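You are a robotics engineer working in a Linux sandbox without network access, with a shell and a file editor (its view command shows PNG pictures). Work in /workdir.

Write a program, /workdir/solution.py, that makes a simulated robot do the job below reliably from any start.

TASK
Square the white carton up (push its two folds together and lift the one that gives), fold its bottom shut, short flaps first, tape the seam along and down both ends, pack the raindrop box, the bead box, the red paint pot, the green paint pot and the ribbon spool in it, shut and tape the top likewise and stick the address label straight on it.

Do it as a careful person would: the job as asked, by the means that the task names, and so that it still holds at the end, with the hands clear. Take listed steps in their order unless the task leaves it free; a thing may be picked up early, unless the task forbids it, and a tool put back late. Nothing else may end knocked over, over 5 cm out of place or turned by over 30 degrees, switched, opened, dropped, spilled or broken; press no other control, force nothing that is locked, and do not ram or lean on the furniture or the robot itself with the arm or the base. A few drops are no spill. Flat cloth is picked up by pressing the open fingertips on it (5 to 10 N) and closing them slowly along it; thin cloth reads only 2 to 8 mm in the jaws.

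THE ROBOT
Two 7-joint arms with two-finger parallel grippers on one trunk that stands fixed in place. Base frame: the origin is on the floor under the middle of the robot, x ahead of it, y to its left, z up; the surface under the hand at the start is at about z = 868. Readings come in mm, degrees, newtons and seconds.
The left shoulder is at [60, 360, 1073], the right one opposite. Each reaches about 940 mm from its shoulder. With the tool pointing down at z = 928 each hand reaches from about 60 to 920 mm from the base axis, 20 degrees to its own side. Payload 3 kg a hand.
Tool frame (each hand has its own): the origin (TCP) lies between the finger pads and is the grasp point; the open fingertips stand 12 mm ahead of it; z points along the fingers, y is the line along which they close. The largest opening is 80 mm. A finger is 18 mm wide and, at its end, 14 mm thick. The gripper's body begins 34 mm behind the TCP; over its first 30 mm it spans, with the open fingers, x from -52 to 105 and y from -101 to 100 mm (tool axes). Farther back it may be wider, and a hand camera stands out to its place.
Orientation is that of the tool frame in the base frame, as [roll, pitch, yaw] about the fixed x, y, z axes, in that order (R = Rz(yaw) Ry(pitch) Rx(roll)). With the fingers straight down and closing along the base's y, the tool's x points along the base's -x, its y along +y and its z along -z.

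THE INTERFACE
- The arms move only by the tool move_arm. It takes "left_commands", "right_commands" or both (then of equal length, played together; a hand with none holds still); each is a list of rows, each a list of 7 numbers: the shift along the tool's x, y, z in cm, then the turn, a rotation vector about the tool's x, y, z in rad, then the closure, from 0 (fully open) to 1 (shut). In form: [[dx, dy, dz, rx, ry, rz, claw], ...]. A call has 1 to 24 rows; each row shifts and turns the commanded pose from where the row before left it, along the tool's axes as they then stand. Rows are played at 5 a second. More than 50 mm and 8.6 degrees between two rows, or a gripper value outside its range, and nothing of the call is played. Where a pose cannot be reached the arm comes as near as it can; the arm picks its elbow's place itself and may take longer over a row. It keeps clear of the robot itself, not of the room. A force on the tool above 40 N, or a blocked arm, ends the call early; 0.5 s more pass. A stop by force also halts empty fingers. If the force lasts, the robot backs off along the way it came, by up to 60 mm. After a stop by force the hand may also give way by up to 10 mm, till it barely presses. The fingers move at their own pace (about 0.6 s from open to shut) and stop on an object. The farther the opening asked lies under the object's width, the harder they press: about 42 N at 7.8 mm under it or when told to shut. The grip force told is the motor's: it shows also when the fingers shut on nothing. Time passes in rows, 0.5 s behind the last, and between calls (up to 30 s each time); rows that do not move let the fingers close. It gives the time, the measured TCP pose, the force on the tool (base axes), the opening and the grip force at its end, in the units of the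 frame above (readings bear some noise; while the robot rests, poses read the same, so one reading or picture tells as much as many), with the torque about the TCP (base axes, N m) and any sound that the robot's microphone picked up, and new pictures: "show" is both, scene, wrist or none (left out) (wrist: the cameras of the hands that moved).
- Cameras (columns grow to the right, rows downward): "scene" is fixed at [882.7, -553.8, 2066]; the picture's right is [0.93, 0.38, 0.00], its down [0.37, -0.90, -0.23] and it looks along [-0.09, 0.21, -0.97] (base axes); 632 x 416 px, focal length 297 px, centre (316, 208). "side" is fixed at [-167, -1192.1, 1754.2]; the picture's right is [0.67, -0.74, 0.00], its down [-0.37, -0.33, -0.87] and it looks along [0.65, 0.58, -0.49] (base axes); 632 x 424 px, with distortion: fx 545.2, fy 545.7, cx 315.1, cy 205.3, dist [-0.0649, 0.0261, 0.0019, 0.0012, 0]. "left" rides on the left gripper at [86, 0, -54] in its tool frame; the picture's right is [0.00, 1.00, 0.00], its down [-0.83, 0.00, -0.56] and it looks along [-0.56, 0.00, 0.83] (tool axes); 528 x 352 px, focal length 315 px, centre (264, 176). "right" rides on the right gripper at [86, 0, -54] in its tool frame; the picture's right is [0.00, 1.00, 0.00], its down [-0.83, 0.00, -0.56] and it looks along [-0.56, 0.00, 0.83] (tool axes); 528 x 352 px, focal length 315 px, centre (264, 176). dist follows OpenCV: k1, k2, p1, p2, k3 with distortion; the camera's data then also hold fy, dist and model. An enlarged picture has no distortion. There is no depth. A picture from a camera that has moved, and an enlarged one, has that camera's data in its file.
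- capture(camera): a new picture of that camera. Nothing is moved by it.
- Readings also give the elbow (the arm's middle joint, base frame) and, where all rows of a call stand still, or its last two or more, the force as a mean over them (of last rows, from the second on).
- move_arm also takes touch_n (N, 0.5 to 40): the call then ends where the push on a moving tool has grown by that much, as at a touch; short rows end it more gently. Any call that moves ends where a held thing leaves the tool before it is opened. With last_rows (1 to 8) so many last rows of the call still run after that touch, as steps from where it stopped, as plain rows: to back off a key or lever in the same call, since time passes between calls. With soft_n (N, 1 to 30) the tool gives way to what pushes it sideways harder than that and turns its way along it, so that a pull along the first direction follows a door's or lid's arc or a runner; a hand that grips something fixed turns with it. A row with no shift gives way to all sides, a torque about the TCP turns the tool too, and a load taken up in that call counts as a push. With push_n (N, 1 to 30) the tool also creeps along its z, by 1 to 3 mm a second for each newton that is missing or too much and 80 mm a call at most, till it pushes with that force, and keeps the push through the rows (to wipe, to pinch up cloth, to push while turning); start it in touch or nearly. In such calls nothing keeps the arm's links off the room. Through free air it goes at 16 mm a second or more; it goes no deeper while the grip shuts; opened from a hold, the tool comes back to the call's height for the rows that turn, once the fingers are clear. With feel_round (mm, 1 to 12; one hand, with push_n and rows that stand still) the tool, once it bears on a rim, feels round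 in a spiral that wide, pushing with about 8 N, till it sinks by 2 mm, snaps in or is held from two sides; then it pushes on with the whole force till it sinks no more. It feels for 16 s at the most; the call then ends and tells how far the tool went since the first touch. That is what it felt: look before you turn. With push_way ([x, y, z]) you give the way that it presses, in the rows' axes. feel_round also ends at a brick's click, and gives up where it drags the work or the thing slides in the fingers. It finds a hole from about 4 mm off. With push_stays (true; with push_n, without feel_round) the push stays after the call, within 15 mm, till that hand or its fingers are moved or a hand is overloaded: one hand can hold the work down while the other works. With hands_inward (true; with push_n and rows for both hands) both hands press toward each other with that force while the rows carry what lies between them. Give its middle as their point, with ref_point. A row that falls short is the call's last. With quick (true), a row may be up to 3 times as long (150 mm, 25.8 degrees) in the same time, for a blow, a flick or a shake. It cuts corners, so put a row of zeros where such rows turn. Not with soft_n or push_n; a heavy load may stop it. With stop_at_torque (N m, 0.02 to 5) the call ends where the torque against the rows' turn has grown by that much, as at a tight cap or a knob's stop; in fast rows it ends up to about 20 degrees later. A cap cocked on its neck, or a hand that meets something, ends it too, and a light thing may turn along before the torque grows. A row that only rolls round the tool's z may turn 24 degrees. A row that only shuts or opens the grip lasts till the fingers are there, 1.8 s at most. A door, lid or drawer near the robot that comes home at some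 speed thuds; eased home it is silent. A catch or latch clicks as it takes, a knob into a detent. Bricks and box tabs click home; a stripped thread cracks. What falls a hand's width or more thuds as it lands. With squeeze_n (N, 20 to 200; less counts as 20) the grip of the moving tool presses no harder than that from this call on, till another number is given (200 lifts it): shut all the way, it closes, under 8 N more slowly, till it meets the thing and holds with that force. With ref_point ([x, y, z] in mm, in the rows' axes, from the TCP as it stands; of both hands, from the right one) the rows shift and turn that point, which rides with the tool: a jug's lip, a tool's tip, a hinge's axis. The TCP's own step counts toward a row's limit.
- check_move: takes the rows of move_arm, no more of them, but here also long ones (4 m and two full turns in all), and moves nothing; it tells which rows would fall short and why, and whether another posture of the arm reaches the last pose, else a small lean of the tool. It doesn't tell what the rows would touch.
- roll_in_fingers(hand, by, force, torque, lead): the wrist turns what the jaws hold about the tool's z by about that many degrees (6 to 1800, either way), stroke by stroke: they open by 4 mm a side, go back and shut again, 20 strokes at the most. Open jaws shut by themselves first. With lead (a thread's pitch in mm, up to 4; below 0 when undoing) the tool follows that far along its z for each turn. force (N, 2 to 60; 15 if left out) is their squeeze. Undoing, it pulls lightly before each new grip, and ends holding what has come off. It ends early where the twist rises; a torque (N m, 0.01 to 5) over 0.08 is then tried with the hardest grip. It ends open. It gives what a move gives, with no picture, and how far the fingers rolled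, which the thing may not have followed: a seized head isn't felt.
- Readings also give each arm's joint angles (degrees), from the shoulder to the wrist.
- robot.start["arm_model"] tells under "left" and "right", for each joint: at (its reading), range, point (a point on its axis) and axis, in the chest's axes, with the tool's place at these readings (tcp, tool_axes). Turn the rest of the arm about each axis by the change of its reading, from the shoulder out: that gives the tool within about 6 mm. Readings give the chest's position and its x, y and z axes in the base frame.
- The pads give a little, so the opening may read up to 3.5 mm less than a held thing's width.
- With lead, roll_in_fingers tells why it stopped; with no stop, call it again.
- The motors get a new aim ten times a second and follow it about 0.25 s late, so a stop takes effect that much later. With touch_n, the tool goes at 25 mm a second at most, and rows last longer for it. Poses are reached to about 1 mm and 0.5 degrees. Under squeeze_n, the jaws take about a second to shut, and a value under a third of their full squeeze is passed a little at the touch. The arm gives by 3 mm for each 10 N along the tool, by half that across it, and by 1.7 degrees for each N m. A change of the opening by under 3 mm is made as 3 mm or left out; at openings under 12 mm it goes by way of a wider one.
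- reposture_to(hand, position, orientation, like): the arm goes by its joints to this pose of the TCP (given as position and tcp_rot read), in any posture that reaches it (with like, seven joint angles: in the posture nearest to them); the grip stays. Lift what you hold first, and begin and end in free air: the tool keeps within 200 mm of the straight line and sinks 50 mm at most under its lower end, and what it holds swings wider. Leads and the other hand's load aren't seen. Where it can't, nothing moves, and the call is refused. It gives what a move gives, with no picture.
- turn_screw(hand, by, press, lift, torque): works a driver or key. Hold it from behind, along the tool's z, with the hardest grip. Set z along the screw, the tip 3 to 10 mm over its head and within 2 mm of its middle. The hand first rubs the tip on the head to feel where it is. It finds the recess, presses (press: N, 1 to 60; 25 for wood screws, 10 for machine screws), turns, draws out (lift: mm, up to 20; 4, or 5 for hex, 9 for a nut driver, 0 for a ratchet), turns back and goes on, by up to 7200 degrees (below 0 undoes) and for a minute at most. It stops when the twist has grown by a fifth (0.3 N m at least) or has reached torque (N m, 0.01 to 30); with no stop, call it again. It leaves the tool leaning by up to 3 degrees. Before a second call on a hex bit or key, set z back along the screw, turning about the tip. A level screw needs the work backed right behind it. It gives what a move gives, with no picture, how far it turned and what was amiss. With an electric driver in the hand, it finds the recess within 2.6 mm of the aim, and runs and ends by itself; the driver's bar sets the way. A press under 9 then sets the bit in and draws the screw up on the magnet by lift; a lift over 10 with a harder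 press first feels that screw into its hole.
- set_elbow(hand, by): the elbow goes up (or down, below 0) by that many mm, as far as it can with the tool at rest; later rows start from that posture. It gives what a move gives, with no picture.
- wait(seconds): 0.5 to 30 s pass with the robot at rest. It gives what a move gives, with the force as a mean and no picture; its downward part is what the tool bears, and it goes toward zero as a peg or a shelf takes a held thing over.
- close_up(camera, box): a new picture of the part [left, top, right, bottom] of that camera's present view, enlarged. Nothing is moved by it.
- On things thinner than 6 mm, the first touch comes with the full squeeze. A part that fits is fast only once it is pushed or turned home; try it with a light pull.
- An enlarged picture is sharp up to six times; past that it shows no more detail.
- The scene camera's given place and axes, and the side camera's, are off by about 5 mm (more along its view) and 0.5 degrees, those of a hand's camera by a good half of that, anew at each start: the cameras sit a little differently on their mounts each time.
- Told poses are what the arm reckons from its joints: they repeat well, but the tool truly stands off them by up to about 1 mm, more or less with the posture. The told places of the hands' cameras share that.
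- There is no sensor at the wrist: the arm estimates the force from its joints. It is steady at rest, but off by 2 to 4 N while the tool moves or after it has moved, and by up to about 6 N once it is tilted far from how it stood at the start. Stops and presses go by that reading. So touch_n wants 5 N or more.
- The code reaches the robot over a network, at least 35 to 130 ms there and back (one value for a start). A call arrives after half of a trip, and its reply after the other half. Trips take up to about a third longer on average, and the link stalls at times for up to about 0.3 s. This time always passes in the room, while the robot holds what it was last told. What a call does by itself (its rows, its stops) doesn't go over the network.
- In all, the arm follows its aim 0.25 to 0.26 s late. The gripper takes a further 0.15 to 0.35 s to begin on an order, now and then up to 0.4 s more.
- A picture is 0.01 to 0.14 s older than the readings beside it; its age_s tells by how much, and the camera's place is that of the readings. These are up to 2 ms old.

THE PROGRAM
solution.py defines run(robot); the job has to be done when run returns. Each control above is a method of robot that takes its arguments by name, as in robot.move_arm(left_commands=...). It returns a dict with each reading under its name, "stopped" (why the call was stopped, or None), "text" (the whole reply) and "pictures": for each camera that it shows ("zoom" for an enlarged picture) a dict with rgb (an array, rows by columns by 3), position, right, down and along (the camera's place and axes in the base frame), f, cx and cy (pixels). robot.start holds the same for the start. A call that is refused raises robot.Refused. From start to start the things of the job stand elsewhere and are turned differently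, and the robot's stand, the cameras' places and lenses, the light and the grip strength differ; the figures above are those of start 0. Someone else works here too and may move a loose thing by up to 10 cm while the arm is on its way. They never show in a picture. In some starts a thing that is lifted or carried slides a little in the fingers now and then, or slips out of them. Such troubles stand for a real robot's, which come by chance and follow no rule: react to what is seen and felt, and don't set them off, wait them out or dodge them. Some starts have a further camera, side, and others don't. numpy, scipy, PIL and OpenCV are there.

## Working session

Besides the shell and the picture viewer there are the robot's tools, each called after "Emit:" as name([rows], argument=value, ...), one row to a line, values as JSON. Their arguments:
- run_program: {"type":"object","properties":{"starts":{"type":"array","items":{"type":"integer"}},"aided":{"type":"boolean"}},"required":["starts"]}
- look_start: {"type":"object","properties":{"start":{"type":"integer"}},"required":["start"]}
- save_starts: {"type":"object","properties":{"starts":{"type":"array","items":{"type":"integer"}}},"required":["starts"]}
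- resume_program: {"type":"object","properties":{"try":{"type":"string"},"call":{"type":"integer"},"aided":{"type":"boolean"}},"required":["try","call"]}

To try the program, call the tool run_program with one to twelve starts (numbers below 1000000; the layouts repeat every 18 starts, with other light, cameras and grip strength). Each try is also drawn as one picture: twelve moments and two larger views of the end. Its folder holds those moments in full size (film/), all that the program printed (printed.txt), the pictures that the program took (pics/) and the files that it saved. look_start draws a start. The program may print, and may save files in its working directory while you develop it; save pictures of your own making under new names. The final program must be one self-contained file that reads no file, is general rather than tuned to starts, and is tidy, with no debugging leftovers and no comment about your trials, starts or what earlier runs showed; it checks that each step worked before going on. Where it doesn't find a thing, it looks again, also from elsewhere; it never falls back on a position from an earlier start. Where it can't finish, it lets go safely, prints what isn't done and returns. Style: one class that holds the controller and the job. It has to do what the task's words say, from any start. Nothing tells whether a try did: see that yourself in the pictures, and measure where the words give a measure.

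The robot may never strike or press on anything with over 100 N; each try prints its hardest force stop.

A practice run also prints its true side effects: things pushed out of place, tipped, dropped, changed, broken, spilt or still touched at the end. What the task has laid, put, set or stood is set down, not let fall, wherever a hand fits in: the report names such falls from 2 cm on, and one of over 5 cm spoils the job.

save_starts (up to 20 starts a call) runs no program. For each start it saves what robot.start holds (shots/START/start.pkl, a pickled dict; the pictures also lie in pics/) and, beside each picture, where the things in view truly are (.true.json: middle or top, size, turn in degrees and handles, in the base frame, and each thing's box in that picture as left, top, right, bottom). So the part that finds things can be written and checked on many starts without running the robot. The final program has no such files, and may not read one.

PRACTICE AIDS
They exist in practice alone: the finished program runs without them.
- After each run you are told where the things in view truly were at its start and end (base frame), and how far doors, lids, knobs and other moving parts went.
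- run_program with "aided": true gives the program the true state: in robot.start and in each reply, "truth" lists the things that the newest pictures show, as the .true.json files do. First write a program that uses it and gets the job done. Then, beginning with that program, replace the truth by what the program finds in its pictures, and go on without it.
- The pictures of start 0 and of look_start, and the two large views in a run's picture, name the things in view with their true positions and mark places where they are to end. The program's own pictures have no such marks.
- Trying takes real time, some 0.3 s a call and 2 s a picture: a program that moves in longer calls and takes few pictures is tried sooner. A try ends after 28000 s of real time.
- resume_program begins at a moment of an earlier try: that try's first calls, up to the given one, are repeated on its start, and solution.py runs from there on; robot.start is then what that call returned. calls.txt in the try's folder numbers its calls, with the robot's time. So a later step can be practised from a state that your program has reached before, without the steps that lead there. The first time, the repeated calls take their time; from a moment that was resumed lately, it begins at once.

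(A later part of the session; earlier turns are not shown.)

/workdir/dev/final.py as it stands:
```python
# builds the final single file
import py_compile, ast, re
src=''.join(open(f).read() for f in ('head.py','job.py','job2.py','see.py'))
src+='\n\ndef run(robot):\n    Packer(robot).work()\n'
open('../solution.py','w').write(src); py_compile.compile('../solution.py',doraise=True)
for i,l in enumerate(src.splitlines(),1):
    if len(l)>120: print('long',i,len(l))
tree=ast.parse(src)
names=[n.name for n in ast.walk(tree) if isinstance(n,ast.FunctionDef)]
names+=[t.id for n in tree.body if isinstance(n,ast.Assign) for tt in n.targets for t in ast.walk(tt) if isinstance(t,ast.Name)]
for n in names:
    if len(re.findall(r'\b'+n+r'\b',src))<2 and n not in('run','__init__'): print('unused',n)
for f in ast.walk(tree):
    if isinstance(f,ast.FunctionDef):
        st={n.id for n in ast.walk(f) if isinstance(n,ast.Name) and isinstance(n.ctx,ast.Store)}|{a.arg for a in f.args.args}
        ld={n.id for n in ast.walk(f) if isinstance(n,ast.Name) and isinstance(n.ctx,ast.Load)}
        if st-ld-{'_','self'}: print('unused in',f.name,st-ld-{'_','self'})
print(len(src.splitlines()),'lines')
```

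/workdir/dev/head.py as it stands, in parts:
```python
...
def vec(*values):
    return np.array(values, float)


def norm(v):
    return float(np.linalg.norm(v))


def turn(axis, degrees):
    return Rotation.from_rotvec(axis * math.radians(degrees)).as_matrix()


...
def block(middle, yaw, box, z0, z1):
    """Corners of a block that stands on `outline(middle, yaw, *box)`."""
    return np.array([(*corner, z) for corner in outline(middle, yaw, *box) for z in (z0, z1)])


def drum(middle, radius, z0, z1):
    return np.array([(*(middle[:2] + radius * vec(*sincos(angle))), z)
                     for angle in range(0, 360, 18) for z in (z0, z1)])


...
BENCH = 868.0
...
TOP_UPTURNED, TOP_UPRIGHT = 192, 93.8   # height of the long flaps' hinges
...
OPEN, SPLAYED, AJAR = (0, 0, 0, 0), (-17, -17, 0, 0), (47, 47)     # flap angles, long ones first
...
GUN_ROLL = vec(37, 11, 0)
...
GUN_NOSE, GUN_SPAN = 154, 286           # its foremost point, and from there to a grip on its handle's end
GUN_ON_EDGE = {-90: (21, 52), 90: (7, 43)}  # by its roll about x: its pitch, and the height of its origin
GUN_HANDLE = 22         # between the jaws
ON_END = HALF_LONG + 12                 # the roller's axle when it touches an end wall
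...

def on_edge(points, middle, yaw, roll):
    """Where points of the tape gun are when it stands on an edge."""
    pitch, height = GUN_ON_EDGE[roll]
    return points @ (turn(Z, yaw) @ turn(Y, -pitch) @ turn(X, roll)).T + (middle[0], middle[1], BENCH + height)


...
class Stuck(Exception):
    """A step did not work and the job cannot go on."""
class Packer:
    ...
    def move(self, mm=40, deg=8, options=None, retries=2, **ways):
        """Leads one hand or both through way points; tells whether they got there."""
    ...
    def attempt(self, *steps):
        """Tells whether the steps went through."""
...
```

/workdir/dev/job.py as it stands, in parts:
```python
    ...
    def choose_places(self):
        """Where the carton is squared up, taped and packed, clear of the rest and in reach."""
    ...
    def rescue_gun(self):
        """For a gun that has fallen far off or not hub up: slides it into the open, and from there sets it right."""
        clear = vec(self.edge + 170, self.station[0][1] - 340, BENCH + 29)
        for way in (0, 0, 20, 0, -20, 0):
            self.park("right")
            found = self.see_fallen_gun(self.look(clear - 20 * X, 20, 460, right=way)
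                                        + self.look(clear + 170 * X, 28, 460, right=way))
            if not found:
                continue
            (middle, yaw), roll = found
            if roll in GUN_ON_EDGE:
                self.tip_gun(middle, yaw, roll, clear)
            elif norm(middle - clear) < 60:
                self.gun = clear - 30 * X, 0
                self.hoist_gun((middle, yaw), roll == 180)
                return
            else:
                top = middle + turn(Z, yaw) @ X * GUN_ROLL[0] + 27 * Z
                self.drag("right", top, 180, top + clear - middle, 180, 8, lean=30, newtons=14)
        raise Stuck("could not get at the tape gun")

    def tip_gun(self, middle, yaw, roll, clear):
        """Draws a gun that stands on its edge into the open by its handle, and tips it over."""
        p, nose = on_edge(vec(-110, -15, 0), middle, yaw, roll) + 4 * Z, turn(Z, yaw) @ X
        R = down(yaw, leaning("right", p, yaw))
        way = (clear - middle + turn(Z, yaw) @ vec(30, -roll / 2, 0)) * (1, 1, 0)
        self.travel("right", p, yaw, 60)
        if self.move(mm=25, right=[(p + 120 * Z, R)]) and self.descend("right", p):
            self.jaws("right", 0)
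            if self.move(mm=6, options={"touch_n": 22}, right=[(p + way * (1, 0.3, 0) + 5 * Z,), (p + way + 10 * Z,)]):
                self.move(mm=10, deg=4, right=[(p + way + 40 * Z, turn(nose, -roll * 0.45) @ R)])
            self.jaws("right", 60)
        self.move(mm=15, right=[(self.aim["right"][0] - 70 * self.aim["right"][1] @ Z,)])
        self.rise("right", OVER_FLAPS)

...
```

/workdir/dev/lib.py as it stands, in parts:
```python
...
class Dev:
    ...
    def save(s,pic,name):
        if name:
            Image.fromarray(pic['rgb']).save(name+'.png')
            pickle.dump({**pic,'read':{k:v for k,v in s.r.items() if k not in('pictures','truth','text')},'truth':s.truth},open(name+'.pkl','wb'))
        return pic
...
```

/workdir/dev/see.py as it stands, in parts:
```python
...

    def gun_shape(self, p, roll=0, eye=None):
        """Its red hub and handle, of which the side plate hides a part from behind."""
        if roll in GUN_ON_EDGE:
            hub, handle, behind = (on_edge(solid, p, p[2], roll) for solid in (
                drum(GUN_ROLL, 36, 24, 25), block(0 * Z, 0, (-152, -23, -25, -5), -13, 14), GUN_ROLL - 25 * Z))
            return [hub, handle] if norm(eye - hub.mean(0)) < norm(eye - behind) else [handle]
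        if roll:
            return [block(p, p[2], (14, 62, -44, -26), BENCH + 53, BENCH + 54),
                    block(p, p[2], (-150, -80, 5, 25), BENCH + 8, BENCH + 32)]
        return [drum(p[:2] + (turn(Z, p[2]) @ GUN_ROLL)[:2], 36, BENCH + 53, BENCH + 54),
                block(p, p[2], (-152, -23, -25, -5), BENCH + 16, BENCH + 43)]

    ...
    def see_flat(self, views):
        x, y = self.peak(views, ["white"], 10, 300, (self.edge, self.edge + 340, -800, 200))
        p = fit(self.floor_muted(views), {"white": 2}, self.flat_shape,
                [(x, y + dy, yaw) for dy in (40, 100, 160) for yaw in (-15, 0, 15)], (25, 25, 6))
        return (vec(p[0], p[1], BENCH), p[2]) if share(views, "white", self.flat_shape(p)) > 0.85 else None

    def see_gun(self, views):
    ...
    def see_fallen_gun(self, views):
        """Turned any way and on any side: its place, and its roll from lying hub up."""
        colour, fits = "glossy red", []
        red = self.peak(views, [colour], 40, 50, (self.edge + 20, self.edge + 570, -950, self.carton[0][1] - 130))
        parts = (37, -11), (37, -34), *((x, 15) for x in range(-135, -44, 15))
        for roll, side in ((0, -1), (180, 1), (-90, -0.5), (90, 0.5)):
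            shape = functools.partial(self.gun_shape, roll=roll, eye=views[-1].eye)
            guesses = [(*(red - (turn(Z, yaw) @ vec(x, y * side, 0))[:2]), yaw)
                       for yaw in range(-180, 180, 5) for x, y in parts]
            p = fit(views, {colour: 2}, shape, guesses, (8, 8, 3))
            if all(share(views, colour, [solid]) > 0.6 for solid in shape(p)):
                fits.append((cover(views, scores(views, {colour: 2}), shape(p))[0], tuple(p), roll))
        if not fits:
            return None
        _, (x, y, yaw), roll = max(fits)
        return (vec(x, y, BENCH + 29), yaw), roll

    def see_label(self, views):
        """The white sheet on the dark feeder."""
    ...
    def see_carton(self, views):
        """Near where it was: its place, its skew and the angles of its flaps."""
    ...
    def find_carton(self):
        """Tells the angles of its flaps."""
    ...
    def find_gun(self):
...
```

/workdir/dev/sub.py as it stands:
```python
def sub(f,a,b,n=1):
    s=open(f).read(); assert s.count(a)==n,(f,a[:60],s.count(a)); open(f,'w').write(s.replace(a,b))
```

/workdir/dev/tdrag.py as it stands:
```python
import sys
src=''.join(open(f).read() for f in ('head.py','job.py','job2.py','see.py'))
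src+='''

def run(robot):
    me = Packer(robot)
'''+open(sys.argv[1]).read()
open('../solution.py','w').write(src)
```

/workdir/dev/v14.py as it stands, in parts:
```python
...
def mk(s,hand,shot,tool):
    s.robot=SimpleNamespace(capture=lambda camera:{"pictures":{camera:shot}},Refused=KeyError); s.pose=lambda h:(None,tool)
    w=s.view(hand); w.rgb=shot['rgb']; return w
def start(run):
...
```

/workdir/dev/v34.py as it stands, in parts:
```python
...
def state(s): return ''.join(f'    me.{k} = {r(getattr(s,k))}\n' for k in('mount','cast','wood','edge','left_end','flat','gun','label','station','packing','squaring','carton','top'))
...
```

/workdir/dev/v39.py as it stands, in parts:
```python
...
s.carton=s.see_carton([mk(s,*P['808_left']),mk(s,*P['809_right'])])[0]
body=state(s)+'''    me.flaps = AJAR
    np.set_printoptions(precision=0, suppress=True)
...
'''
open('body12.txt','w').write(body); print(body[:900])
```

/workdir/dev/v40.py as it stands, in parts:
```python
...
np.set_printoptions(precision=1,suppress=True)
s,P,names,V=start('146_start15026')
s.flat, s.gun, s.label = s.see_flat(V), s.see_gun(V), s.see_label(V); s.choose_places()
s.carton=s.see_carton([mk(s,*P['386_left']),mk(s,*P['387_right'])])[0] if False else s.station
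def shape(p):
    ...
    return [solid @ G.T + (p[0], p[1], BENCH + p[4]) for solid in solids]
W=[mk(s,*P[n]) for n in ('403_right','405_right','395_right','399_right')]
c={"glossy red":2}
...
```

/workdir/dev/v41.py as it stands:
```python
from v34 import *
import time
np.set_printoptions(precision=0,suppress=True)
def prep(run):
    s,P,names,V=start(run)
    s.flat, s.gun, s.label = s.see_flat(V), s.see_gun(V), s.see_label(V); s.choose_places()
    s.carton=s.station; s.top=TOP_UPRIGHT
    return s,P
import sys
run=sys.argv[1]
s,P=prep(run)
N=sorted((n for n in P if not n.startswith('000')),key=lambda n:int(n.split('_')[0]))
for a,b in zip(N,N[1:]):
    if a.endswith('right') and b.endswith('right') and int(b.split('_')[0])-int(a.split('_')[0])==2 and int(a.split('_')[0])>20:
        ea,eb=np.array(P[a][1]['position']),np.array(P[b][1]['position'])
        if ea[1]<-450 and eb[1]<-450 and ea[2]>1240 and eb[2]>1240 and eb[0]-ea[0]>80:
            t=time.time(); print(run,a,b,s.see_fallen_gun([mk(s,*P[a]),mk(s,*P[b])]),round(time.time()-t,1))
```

```bash
cd /workdir/dev; python3 - <<'E'
from sub import sub
sub('head.py','''GUN_ON_EDGE = {-90: (21, 52), 90: (7, 43)}  # by its roll about x: its pitch, and the height of its origin
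''','')
sub('head.py','''def on_edge(points, middle, yaw, roll):
    """Where points of the tape gun are when it stands on an edge."""
    pitch, height = GUN_ON_EDGE[roll]
    return points @ (turn(Z, yaw) @ turn(Y, -pitch) @ turn(X, roll)).T + (middle[0], middle[1], BENCH + height)
''','''def on_edge(points, middle, yaw):
    """Where points of the tape gun are when it stands on its roll and its handle's end."""
    return points @ (turn(Z, yaw) @ turn(Y, -21) @ turn(X, -90)).T + (middle[0], middle[1], BENCH + 52)
''')
sub('see.py','''    def gun_shape(self, p, roll=0, eye=None):
        """Its red hub and handle, of which the side plate hides a part from behind."""
        if roll in GUN_ON_EDGE:
            hub, handle, behind = (on_edge(solid, p, p[2], roll) for solid in (
                drum(GUN_ROLL, 36, 24, 25), block(0 * Z, 0, (-152, -23, -25, -5), -13, 14), GUN_ROLL - 25 * Z))
            return [hub, handle] if norm(eye - hub.mean(0)) < norm(eye - behind) else [handle]
        if roll:
''','''    def gun_shape(self, p, lie="flat"):
        """Its red hub and handle, of which the side plate hides a part when it lies upturned."""
        if lie == "on edge":
            return [on_edge(drum(GUN_ROLL, 36, 24, 25), p, p[2]),
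                    on_edge(block(0 * Z, 0, (-152, -23, -25, -5), -13, 14), p, p[2])]
        if lie == "upturned":
''')
sub('see.py','''its place, and its roll from lying hub up."""''','''its place, and how it lies."""''')
sub('see.py','''        for roll, side in ((0, -1), (180, 1), (-90, -0.5), (90, 0.5)):
            shape = functools.partial(self.gun_shape, roll=roll, eye=views[-1].eye)
''','''        for lie, side in (("flat", -1), ("upturned", 1), ("on edge", -0.5)):
            shape = functools.partial(self.gun_shape, lie=lie)
''')
sub('see.py','tuple(p), roll))','tuple(p), lie))')
sub('see.py','''        _, (x, y, yaw), roll = max(fits)
        return (vec(x, y, BENCH + 29), yaw), roll
''','''        _, (x, y, yaw), lie = max(fits)
        return (vec(x, y, BENCH + 29), yaw), lie
''')
sub('job.py','''            (middle, yaw), roll = found
            if roll in GUN_ON_EDGE:
                self.tip_gun(middle, yaw, roll, clear)
''','''            (middle, yaw), lie = found
            if lie == "on edge":
                self.tip_gun(middle, yaw, clear)
''')
sub('job.py','roll == 180)','lie == "upturned")')
sub('job.py','def tip_gun(self, middle, yaw, roll, clear):','def tip_gun(self, middle, yaw, clear):')
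sub('job.py','middle, yaw, roll) + 4 * Z','middle, yaw) + 4 * Z')
sub('job.py','vec(30, -roll / 2, 0)','vec(30, 45, 0)')
sub('job.py','turn(nose, -roll * 0.45)','turn(nose, 40)')
E
(for r in 146_start15026 143_start14017 144_start8; do python3 v41.py $r; done) > /tmp/oa.txt 2>&1 &
(for r in 143_start8 144_start14009 $(cd ../runs; ls -d 145_*); do python3 v41.py $r; done) > /tmp/ob.txt 2>&1; wait; cat /tmp/oa.txt /tmp/ob.txt
cat > v42.py <<'E'
from v34 import *
s,P,names,V=start('146_start15026')
s.flat, s.gun, s.label = s.see_flat(V), s.see_gun(V), s.see_label(V); s.choose_places()
s.carton=s.station; s.top=TOP_UPTURNED; s.flaps=AJAR
s.carton=s.see_carton([mk(s,*P['386_left']),mk(s,*P['387_right'])])[0]
old=open('body12.txt').read()
body=state(s)+old[old.index('    me.flaps = AJAR'):]
open('body13.txt','w').write(body); print(body)
v=mk(s,*P['403_right'])
for px in ((268,240),(40,240)):
    d=np.array([(px[0]-v.centre[0])/v.focus,(px[1]-v.centre[1])/v.focus,1])@v.axes
    print(v.eye+d*(868-v.eye[2])/d[2])
E
python3 v42.py; sed -n '/def tape(self)/,/^    def [a-z_]*(self)/p' job.py | head -40
```

```text
146_start15026 403_right 405_right ((array([ 761., -343.,  897.]), np.float64(183.74411000379823)), 'on edge') 1.0
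146_start15026 416_right 418_right ((array([ 761., -344.,  897.]), np.float64(184.36543950780236)), 'on edge') 1.0
146_start15026 429_right 431_right ((array([ 760., -343.,  897.]), np.float64(-175.4402733711944)), 'on edge') 1.1
146_start15026 442_right 444_right ((array([ 761., -343.,  897.]), np.float64(184.59777454428357)), 'on edge') 1.2
146_start15026 454_right 456_right None 1.1
143_start14017 063_right 065_right None 1.0
143_start14017 137_right 139_right None 1.0
144_start8 075_right 077_right ((array([ 550., -769.,  897.]), np.float64(-0.8563467599176898)), 'upturned') 1.1
144_start8 106_right 108_right ((array([ 539., -612.,  897.]), np.float64(-1.4722522302832175)), 'upturned') 1.1
143_start8 055_right 057_right None 1.1
143_start8 061_right 063_right None 1.0
143_start8 067_right 069_right None 1.0
143_start8 073_right 075_right None 1.0
143_start8 079_right 081_right None 1.2
143_start8 085_right 087_right None 1.2
143_start8 100_right 102_right None 1.3
143_start8 106_right 108_right None 1.0
143_start8 112_right 114_right None 1.1
143_start8 129_right 131_right None 1.1
144_start14009 055_right 057_right ((array([ 545., -686.,  897.]), np.float64(-0.7065896739140832)), 'upturned') 1.1
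144_start14009 087_right 089_right ((array([ 535., -538.,  897.]), np.float64(-0.7840264642725452)), 'upturned') 1.2
Traceback (most recent call last):
  File "/workdir/dev/v41.py", line 11, in <module>
    s,P=prep(run)
        ~~~~^^^^^
  File "/workdir/dev/v41.py", line 6, in prep
    s.flat, s.gun, s.label = s.see_flat(V), s.see_gun(V), s.see_label(V); s.choose_places()
                                                                          ~~~~~~~~~~~~~~~^^
  File "<string>", line 521, in choose_places
TypeError: 'NoneType' object is not subscriptable
    me.mount = {'left': vec(-2.748, 1.969, -1.970), 'right': vec(-0.933, 1.146, -1.249)}
    me.cast = {'left': vec(161.425, 116.907, 66.524), 'right': vec(149.993, 105.338, 62.279)}
    me.wood = {'left': vec(200.867, 153.354, 93.353), 'right': vec(172.410, 128.602, 78.027)}
    me.edge = 424.0
    me.left_end = 321.0
    me.flat = (vec(585.852, -232.145, 868.000), -1.1850688597318135)
    me.gun = (vec(613.353, -676.835, 897.000), 5.968214463883978)
    me.label = (vec(789.287, -31.564, 943.000), -28.238665389842037)
    me.station = (vec(570.000, -205.000, 868.000), 10.4)
    me.packing = (vec(536.000, -170.000, 868.000), 82.0)
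    me.squaring = (vec(524.000, -205.048, 868.000), 0.0)
    me.carton = (vec(565.978, -202.524, 868.000), 13.523862719938627)
    me.top = 192.0
    me.flaps = AJAR
    np.set_printoptions(precision=0, suppress=True)
    plain = me.move
    def logged(*a, **k):
        out = plain(*a, **k)
        if not out: print(me.reply["time_s"], out, (me.reply["stopped"] or "")[:70], me.pose("right")[0], me.force("right"), me.width("right"))
        return out
    me.move = logged
    fallen = me.see_fallen_gun
    def seen(views):
        out = fallen(views); print(me.reply["time_s"], "seen", out); return out
    me.see_fallen_gun = seen
    home = me.gun
    me.find_carton()
    print(me.attempt(me.find_gun), me.gun, me.reply["time_s"])
    print(me.attempt(me.tape, lambda: me.tidy_gun(home)), me.gun, me.reply["time_s"])

[ 801.66 -529.07  868.  ]
[ 801.78 -954.5   868.  ]
    def tape(self):
        """Tapes the seam and puts the gun back; if the gun slips out, it is picked up where it fell."""
        home = None
        for _ in range(5):
            if not self.attempt(self.fetch_carton):
                self.withdraw()
                self.find_carton()
            self.find_gun()
            done = self.attempt(self.hold_flaps)
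            if done:
                self.take_gun()
                home = home or self.gun
                done = self.attempt(self.roll_tape)
                self.lay_gun(self.way_back + self.gun_tipping(home)[::-1])
            self.move(left=[(self.aim["left"][0] + 80 * Z,)])
            self.flaps = ()
            self.find_carton()
            if done and self.tape_shows():
                self.tidy_gun(home)
                return
            self.flaps = AJAR
            self.find_carton()
        raise Stuck("could not tape the seam")
```

```bash
cd /workdir/dev; python3 tdrag.py body13.txt; python3 -c "import ast;ast.parse(open('../solution.py').read())"
```

```text
(no output)
```

Emit:
resume_program(try="146_start15026", call=334)

```text
start 15026: the program ran to its end; ended at 1108 s after 373 calls; force stops 0; side effects: none; picture: runs/147_start15026/film.png
truly, at the start (base frame, mm): white carton middle [587.0, -229.0, 870.0], turned -91.0 degrees; raindrop box middle [644.0, -29.0, 884.0], turned -102.0 degrees; white carton inside top [547.0, -228.0, 971.0], turned -91.0 degrees; bead box middle [668.0, 90.0, 885.0], turned -113.0 degrees; red paint pot middle [536.0, -44.0, 890.0], turned -139.0 degrees; green paint pot middle [614.0, 173.0, 890.0], turned 144.0 degrees; ribbon spool middle [482.0, 42.0, 881.0], turned 22.0 degrees; address label middle [786.0, -31.0, 943.0], turned -118.0 degrees; white carton back wall middle [583.0, -429.0, 881.0], turned to 178.0 degrees (shut 90.0, open 0.0); white carton back bottom flap middle [486.0, -427.0, 881.0], turned to 0.0 degrees (shut 90.0, open 0.0); label feeder middle [807.0, -41.0, 905.0], turned -118.0 degrees; white carton right wall middle [582.0, -444.0, 873.0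], turned to 2.0 degrees (shut 90.0, open 0.0); white carton right bottom flap middle [490.0, -442.0, 873.0], turned to -0.0 degrees (shut 90.0, open 0.0); white carton left wall middle [587.0, -214.0, 877.0], turned to 2.0 degrees (shut 90.0, open 0.0); white carton left bottom flap middle [495.0, -212.0, 877.0], turned to 0.0 degrees (shut 90.0, open 0.0); white carton front bottom flap middle [490.0, -227.0, 870.0], turned to 0.0 degrees (shut 90.0, open 0.0)
truly, at the end (base frame, mm): white carton middle [536.0, -107.0, 1014.0], turned -169.0 degrees; raindrop box middle [557.0, 61.0, 884.0], turned 0.0 degrees; white carton inside top [555.0, -207.0, 1054.0], turned -169.0 degrees; bead box middle [668.0, 90.0, 885.0], turned -113.0 degrees; red paint pot middle [470.0, 150.0, 890.0], turned -138.0 degrees; green paint pot middle [614.0, 173.0, 890.0], turned 144.0 degrees; ribbon spool middle [464.0, 60.0, 881.0], turned 22.0 degrees; address label middle [786.0, -31.0, 943.0], turned -118.0 degrees; white carton right bottom flap middle [490.0, -219.0, 1056.0], turned to 90.0 degrees (shut 90.0, open 0.0); white carton back bottom flap middle [564.0, -257.0, 1060.0], turned to 90.0 degrees (shut 90.0, open 0.0); white carton right wall middle [440.0, -228.0, 1014.0], turned to 89.9 degrees (shut 90.0, open 0.0); white carton back wall middle [573.0, -307.0, 1014.0], turned to 90.1 degrees (shut 90.0, open 0.0); white carton front bottom flap middle [545.0, -156.0, 1060.0], turned to 90.2 degrees (shut 90.0, open 0.0); white carton right top flap middle [440.0, -228.0, 922.0], turned to -0.0 degrees (shut 90.0, open 0.0); white carton back top flap middle [573.0, -306.0, 918.0], turned to 0.5 degrees (shut 90.0, open 0.0); white carton left bottom flap middle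 [620.0, -194.0, 1056.0], turned to 90.0 degrees (shut 90.0, open 0.0)
truly, parts that move: white carton back wall turns from 90 (shut) to 0 (open) degrees: 178 at the start, 75.8 to 178 on the way, 90.1 at the end; white carton back bottom flap turns from 90 (shut) to 0 (open) degrees: 0 at the start, -23 to 90.2 on the way, 90 at the end; white carton right wall turns from 90 (shut) to 0 (open) degrees: 2 at the start, 2 to 104.2 on the way, 89.9 at the end; white carton right bottom flap turns from 90 (shut) to 0 (open) degrees: -0 at the start, -0.5 to 106.2 on the way, 90 at the end; white carton left wall turns from 90 (shut) to 0 (open) degrees: 2 at the start, 2 to 104.2 on the way, 89.9 at the end; white carton left bottom flap turns from 90 (shut) to 0 (open) degrees: 0 at the start, 0 to 107.8 on the way, 90 at the end; white carton front bottom flap turns from 90 (shut) to 0 (open) degrees: 0 at the start, -22.3 to 90.2 on the way, 90.2 at the end; white carton left top flap turns from 90 (shut) to 0 (open) degrees: 0 at the start, 0 to 0 on the way, 0 at the end
582.9 seen ((array([ 761., -343.,  897.]), np.float64(183.59038176774658)), 'on edge')
636.1 seen ((array([ 561., -583.,  897.]), np.float64(161.73473740050946)), 'flat')
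True (array([ 573., -545.,  897.]), np.float64(0.4430227912068705)) 684.4
Setback: the tape does not stick
True (array([ 616., -678.,  897.]), np.float64(6.4510801768347905)) 1108.0
```

```bash
cd /workdir/dev; python3 final.py; wc -l ../solution.py; diff ../solution.py bak/solution_146.py; python3 -m pyflakes ../solution.py 2>&1 | head; awk 'length>120' ../solution.py | head
```

```text
1915 lines
1915 ../solution.py
222,226d221
< def on_edge(points, middle, yaw):
<     """Where points of the tape gun are when it stands on its roll and its handle's end."""
<     return points @ (turn(Z, yaw) @ turn(Y, -21) @ turn(X, -90)).T + (middle[0], middle[1], BENCH + 52)
< 
< 
1130c1125
<         """For a gun that has fallen far off or not hub up: slides it into the open, and from there sets it right."""
---
>         """For a gun that has fallen far off or upturned: slides it into the open, and from there sets it right."""
1138,1141c1133,1134
<             (middle, yaw), lie = found
<             if lie == "on edge":
<                 self.tip_gun(middle, yaw, clear)
<             elif norm(middle - clear) < 60:
---
>             (middle, yaw), upturned = found
>             if norm(middle - clear) < 60:
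1143c1136
<                 self.hoist_gun((middle, yaw), lie == "upturned")
---
>                 self.hoist_gun((middle, yaw), upturned)
1145,1147c1138,1139
<             else:
<                 top = middle + turn(Z, yaw) @ X * GUN_ROLL[0] + 27 * Z
<                 self.drag("right", top, 180, top + clear - middle, 180, 8, lean=30, newtons=14)
---
>             top = middle + turn(Z, yaw) @ X * GUN_ROLL[0] + 27 * Z
>             self.drag("right", top, 180, top + clear - middle, 180, 8, lean=30, newtons=14)
1150,1163d1141
<     def tip_gun(self, middle, yaw, clear):
<         """Draws a gun that stands on its edge into the open by its handle, and tips it over."""
<         p, nose = on_edge(vec(-110, -15, 0), middle, yaw) + 4 * Z, turn(Z, yaw) @ X
<         R = down(yaw, leaning("right", p, yaw))
<         way = (clear - middle + turn(Z, yaw) @ vec(30, 45, 0)) * (1, 1, 0)
<         self.travel("right", p, yaw, 60)
<         if self.move(mm=25, right=[(p + 120 * Z, R)]) and self.descend("right", p):
<             self.jaws("right", 0)
<             if self.move(mm=6, options={"touch_n": 22}, right=[(p + way * (1, 0.3, 0) + 5 * Z,), (p + way + 10 * Z,)]):
<                 self.move(mm=10, deg=4, right=[(p + way + 40 * Z, turn(nose, 40) @ R)])
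<             self.jaws("right", 60)
<         self.move(mm=15, right=[(self.aim["right"][0] - 70 * self.aim["right"][1] @ Z,)])
<         self.rise("right", OVER_FLAPS)
< 
1632c1610
<     def gun_shape(self, p, lie="flat"):
---
>     def gun_shape(self, p, upturned=False):
1634,1637c1612
<         if lie == "on edge":
<             return [on_edge(drum(GUN_ROLL, 36, 24, 25), p, p[2]),
<                     on_edge(block(0 * Z, 0, (-152, -23, -25, -5), -13, 14), p, p[2])]
<         if lie == "upturned":
---
>         if upturned:
1674c1649
<         """Turned any way and on any side: its place, and how it lies."""
---
>         """Turned any way and on either side: its place, and whether it lies upturned."""
1678,1679c1653,1654
<         for lie, side in (("flat", -1), ("upturned", 1), ("on edge", -0.5)):
<             shape = functools.partial(self.gun_shape, lie=lie)
---
>         for upturned, side in ((False, -1), (True, 1)):
>             shape = functools.partial(self.gun_shape, upturned=upturned)
1684c1659
<                 fits.append((cover(views, scores(views, {colour: 2}), shape(p))[0], tuple(p), lie))
---
>                 fits.append((cover(views, scores(views, {colour: 2}), shape(p))[0], tuple(p), upturned))
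1687,1688c1662,1663
<         _, (x, y, yaw), lie = max(fits)
<         return (vec(x, y, BENCH + 29), yaw), lie
---
>         _, (x, y, yaw), upturned = max(fits)
>         return (vec(x, y, BENCH + 29), yaw), upturned
python3.13: No module named pyflakes
```

View /workdir/runs/147_start15026/film.png

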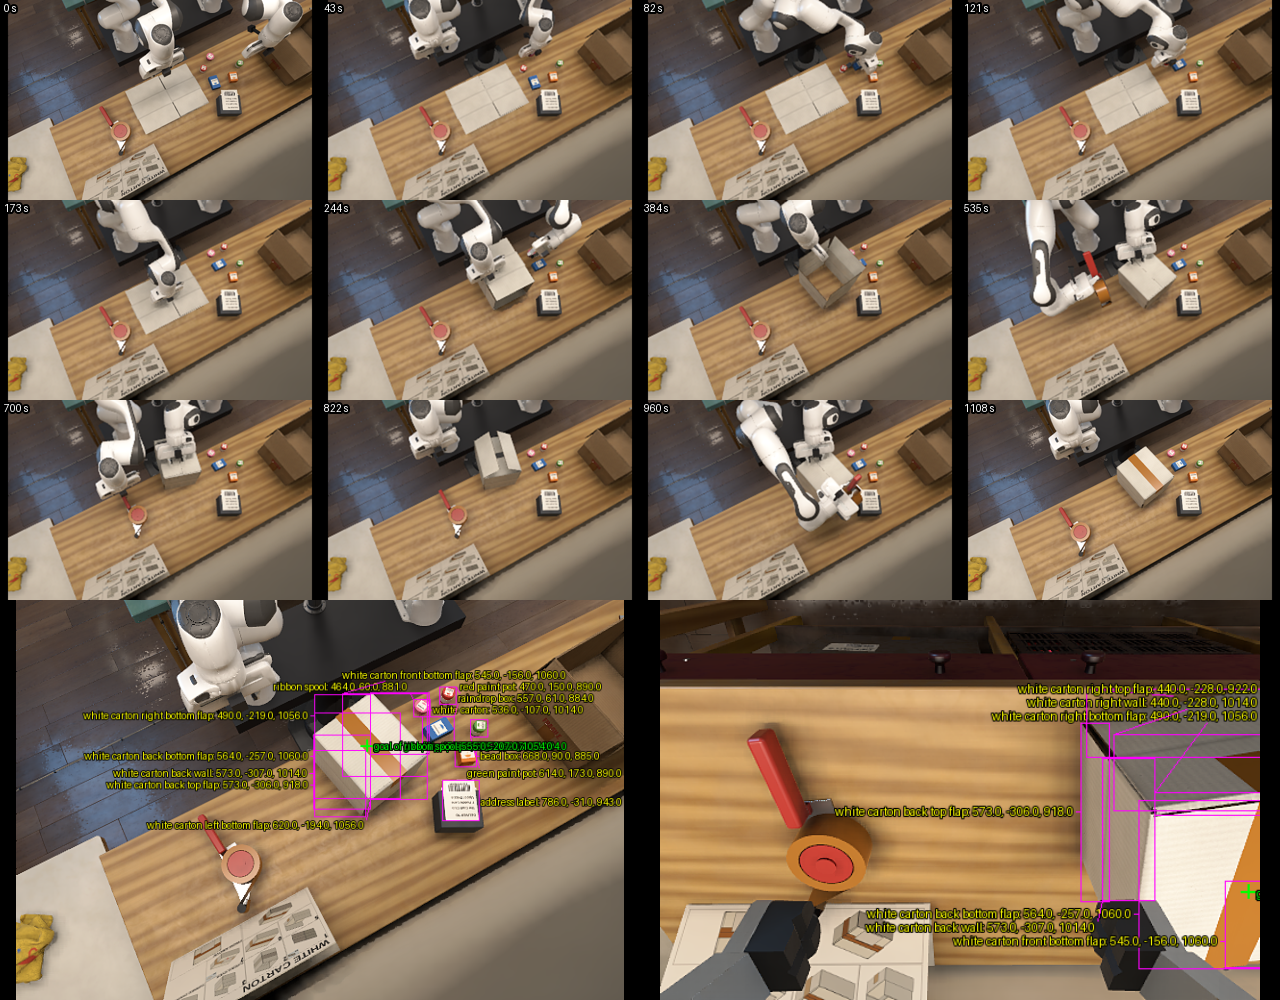

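```bash
cd /workdir; python3 - <<'E'
from PIL import Image,ImageDraw
import glob
fs=sorted(glob.glob('runs/147_start15026/pics/*.png'),key=lambda f:int(f.split('/')[-1].split('_')[0]))
fs=[f for f in fs if not f.split('/')[-1].startswith('000')][:16]
W=Image.new('RGB',(4*350,4*233))
for i,f in enumerate(fs):
    im=Image.open(f).convert('RGB').resize((350,233)); ImageDraw.Draw(im).text((3,3),f.split('/')[-1],fill=(255,255,0)); W.paste(im,(350*(i%4),233*(i//4)))
W.save('pics/s.png')
E
sed -n '/def fetch_carton/,/^    def [a-z_]*(self)/p' dev/job.py dev/job2.py | head -30
```

```text
    def fetch_carton(self):
        """Brings the folded carton back to where it is taped, if it has been pushed off."""
        if norm(self.carton[0] - self.station[0]) > 30 or abs(self.carton[1] - self.station[1]) > 11:
            steep = -180, -72
            self.pinch_carton(self.pinch_height(), steep)
            self.stand_carton(self.station, steep)
            self.find_carton()

    def roll_on(self, tipped, place):
        """Rolls the carton away from the robot: by half a turn if it is upside down, else by a quarter."""
        (middle, yaw), (goal, goal_yaw) = self.carton, place
        if tipped == 180:
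            self.pinch_carton(TOP_UPTURNED + 2 - TURN_PINCH, (-90, 0), (-180, -35))
            self.lean_hands((-180, -35), (-180, 0))
        else:
            self.carton = middle + turn(Z, yaw) @ X * sincos(tipped)[0] * (TURN_PINCH - TOP_UPTURNED / 2), yaw
            self.pinch_carton(PINCH, (-90, 0))
            goal = goal + turn(Z, goal_yaw) @ X * (PINCH - HALF_LONG)
        self.lean_hands((-90, 0), (0, 0), (0, 40))
        self.top = TOP_UPTURNED if tipped == 90 else TOP_UPRIGHT
        self.stand_carton((goal, goal_yaw), (0, 40))

    def turn_over(self):
```

View /workdir/pics/s.png

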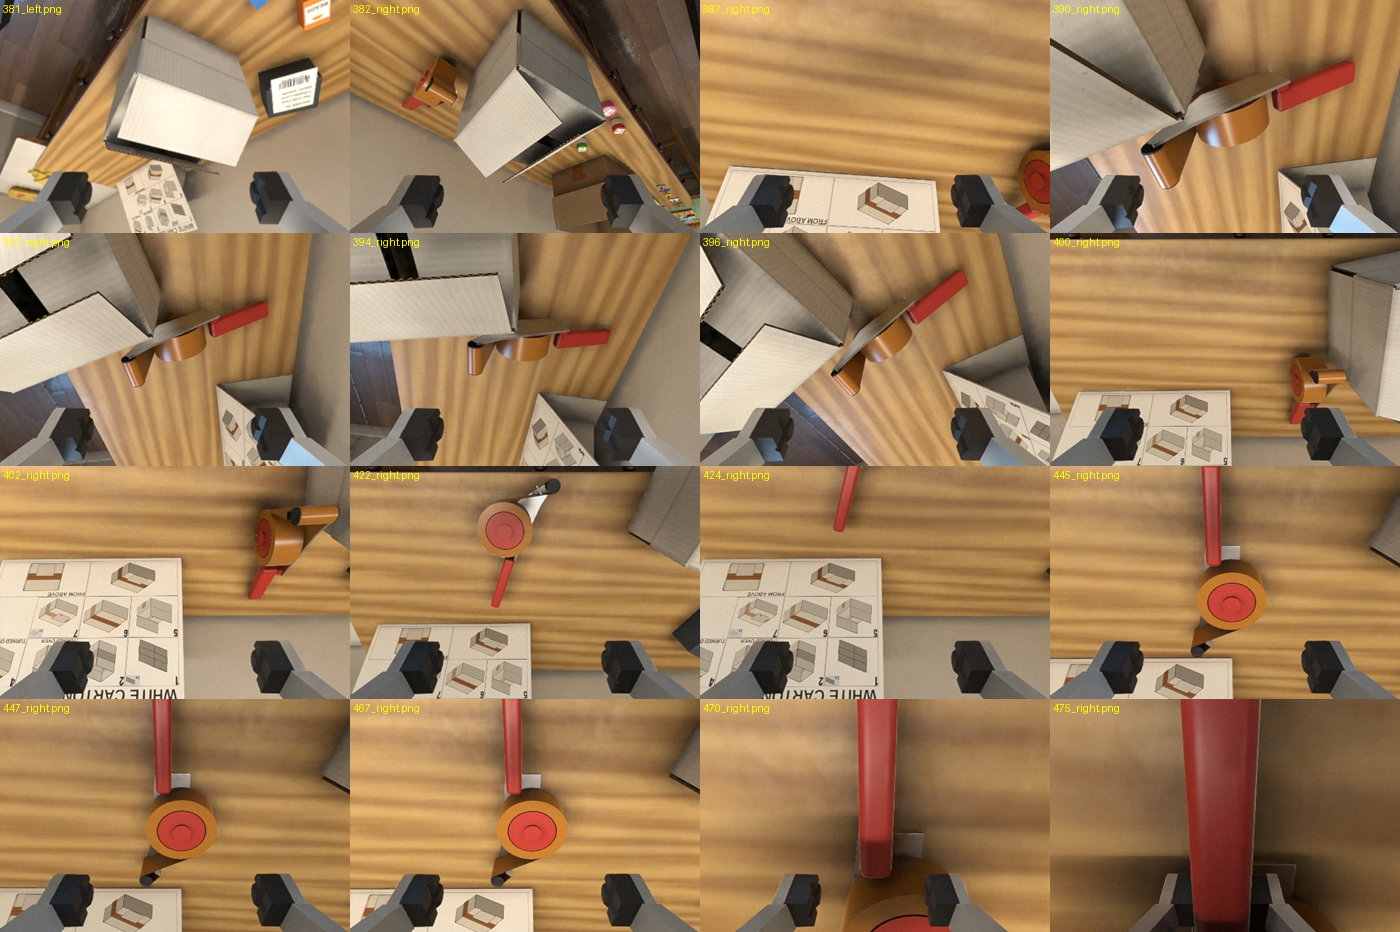

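```bash
cd /workdir/dev; python3 - <<'E'
from sub import sub
sub('job.py','''            if self.move(mm=6, options={"touch_n": 22}, right=[(p + way * (1, 0.3, 0) + 5 * Z,), (p + way + 10 * Z,)]):
''','''            if self.move(mm=6, options={"touch_n": 22}, right=[(p + way * (0.6, 0.5, 0),), (p + way + 10 * Z,)]):
''')
sub('job.py','''                return
            self.flaps = AJAR
            self.find_carton()
        raise Stuck("could not tape the seam")''','''                return
            self.flaps = AJAR
            self.find_gun()         # first, since fetching a fallen gun may shift the carton
            self.find_carton()
        raise Stuck("could not tape the seam")''')
b=open('body13.txt').read()
b=b[:b.index('    print(me.attempt(me.tape')]+'    me.find_carton()\n    print(me.carton)\n'
open('body14.txt','w').write(b)
E
sed -n '/def find_carton/,/def find_gun/p' see.py; python3 tdrag.py body14.txt
```

```text
    def find_carton(self):
        """Tells the angles of its flaps."""
        for _ in range(3):
            before = self.carton[0]
            self.carton, self.skew, angles = self.search(
                "carton", self.see_carton, before + 60 * Z, 42, 500, left=-50, right=50)
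            if norm(self.carton[0] - before) < 40:
                break
        return angles

    def find_gun(self):
```

Emit:
resume_program(try="146_start15026", call=334)

```text
start 15026: the program ran to its end; ended at 693 s after 69 calls; force stops 0; side effects: none; picture: runs/148_start15026/film.png
truly, at the start (base frame, mm): white carton middle [587.0, -229.0, 870.0], turned -91.0 degrees; raindrop box middle [644.0, -29.0, 884.0], turned -102.0 degrees; white carton inside top [547.0, -228.0, 971.0], turned -91.0 degrees; bead box middle [668.0, 90.0, 885.0], turned -113.0 degrees; red paint pot middle [536.0, -44.0, 890.0], turned -139.0 degrees; green paint pot middle [614.0, 173.0, 890.0], turned 144.0 degrees; ribbon spool middle [482.0, 42.0, 881.0], turned 22.0 degrees; address label middle [786.0, -31.0, 943.0], turned -118.0 degrees; white carton back wall middle [583.0, -429.0, 881.0], turned to 178.0 degrees (shut 90.0, open 0.0); white carton back bottom flap middle [486.0, -427.0, 881.0], turned to 0.0 degrees (shut 90.0, open 0.0); label feeder middle [807.0, -41.0, 905.0], turned -118.0 degrees; white carton right wall middle [582.0, -444.0, 873.0], turned to 2.0 degrees (shut 90.0, open 0.0); white carton right bottom flap middle [490.0, -442.0, 873.0], turned to -0.0 degrees (shut 90.0, open 0.0); white carton left wall middle [587.0, -214.0, 877.0], turned to 2.0 degrees (shut 90.0, open 0.0); white carton left bottom flap middle [495.0, -212.0, 877.0], turned to 0.0 degrees (shut 90.0, open 0.0); white carton front bottom flap middle [490.0, -227.0, 870.0], turned to 0.0 degrees (shut 90.0, open 0.0)
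truly, at the end (base frame, mm): white carton middle [536.0, -105.0, 1014.0], turned -171.0 degrees; raindrop box middle [557.0, 61.0, 884.0], turned 0.0 degrees; bead box middle [668.0, 90.0, 885.0], turned -113.0 degrees; red paint pot middle [470.0, 150.0, 890.0], turned -138.0 degrees; green paint pot middle [614.0, 173.0, 890.0], turned 144.0 degrees; ribbon spool middle [464.0, 60.0, 881.0], turned 22.0 degrees; address label middle [786.0, -31.0, 943.0], turned -118.0 degrees; white carton back bottom flap middle [556.0, -267.0, 1091.0], turned to 52.9 degrees (shut 90.0, open 0.0); white carton right bottom flap middle [484.0, -218.0, 1057.0], turned to 89.0 degrees (shut 90.0, open 0.0); white carton back wall middle [563.0, -307.0, 1014.0], turned to 91.7 degrees (shut 90.0, open 0.0); white carton right wall middle [434.0, -225.0, 1014.0], turned to 88.3 degrees (shut 90.0, open 0.0); white carton front bottom flap middle [542.0, -145.0, 1091.0], turned to 52.9 degrees (shut 90.0, open 0.0); white carton back top flap middle [562.0, -306.0, 918.0], turned to 1.0 degrees (shut 90.0, open 0.0); red tape gun middle [572.0, -543.0, 897.0], turned 0.0 degrees; white carton right top flap middle [434.0, -225.0, 922.0], turned to -0.0 degrees (shut 90.0, open 0.0); white carton left bottom flap middle [614.0, -195.0, 1057.0], turned to 89.0 degrees (shut 90.0, open 0.0)
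truly, parts that move: white carton back wall turns from 90 (shut) to 0 (open) degrees: 178 at the start, 91.7 to 178 on the way, 91.7 at the end; white carton back bottom flap turns from 90 (shut) to 0 (open) degrees: 0 at the start, 0 to 54.1 on the way, 52.9 at the end; white carton right wall turns from 90 (shut) to 0 (open) degrees: 2 at the start, 2 to 88.3 on the way, 88.3 at the end; white carton right bottom flap turns from 90 (shut) to 0 (open) degrees: -0 at the start, -0 to 89 on the way, 89 at the end; white carton left wall turns from 90 (shut) to 0 (open) degrees: 2 at the start, 2 to 88.3 on the way, 88.3 at the end; white carton left bottom flap turns from 90 (shut) to 0 (open) degrees: 0 at the start, 0 to 89 on the way, 89 at the end; white carton front bottom flap turns from 90 (shut) to 0 (open) degrees: 0 at the start, 0 to 53.2 on the way, 52.9 at the end; white carton right top flap turns from 90 (shut) to 0 (open) degrees: -0 at the start, -0 to -0 on the way, -0 at the end
582.3 seen ((array([ 759., -344.,  897.]), np.float64(184.3575240751971)), 'on edge')
632.9 seen ((array([ 557., -585.,  897.]), np.float64(164.90299374116952)), 'flat')
True (array([ 572., -546.,  897.]), np.float64(0.05536754189815071)) 681.4
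(array([ 550., -208.,  868.]), np.float64(8.89837250337551))
```

```bash
cd /workdir/dev; python3 final.py; cp ../solution.py bak/solution_149.py; mkdir -p bak/s149; cp head.py job.py job2.py see.py bak/s149/; python3 -c "
import ast;s=open('../solution.py').read();ast.parse(s);print(len(s.splitlines()))"; awk 'length>120' ../solution.py; tail -8 ../solution.py
```

```text
1916 lines
1916
                self.things[name] = self.search(name, lambda views: self.see_thing(name, views, around(middle, 220)),
                                                middle, 30, 420, **{hand: azimuth(hand, middle)})
                return
        raise Stuck(f"could not find the {name}")


def run(robot):
    Packer(robot).work()
```

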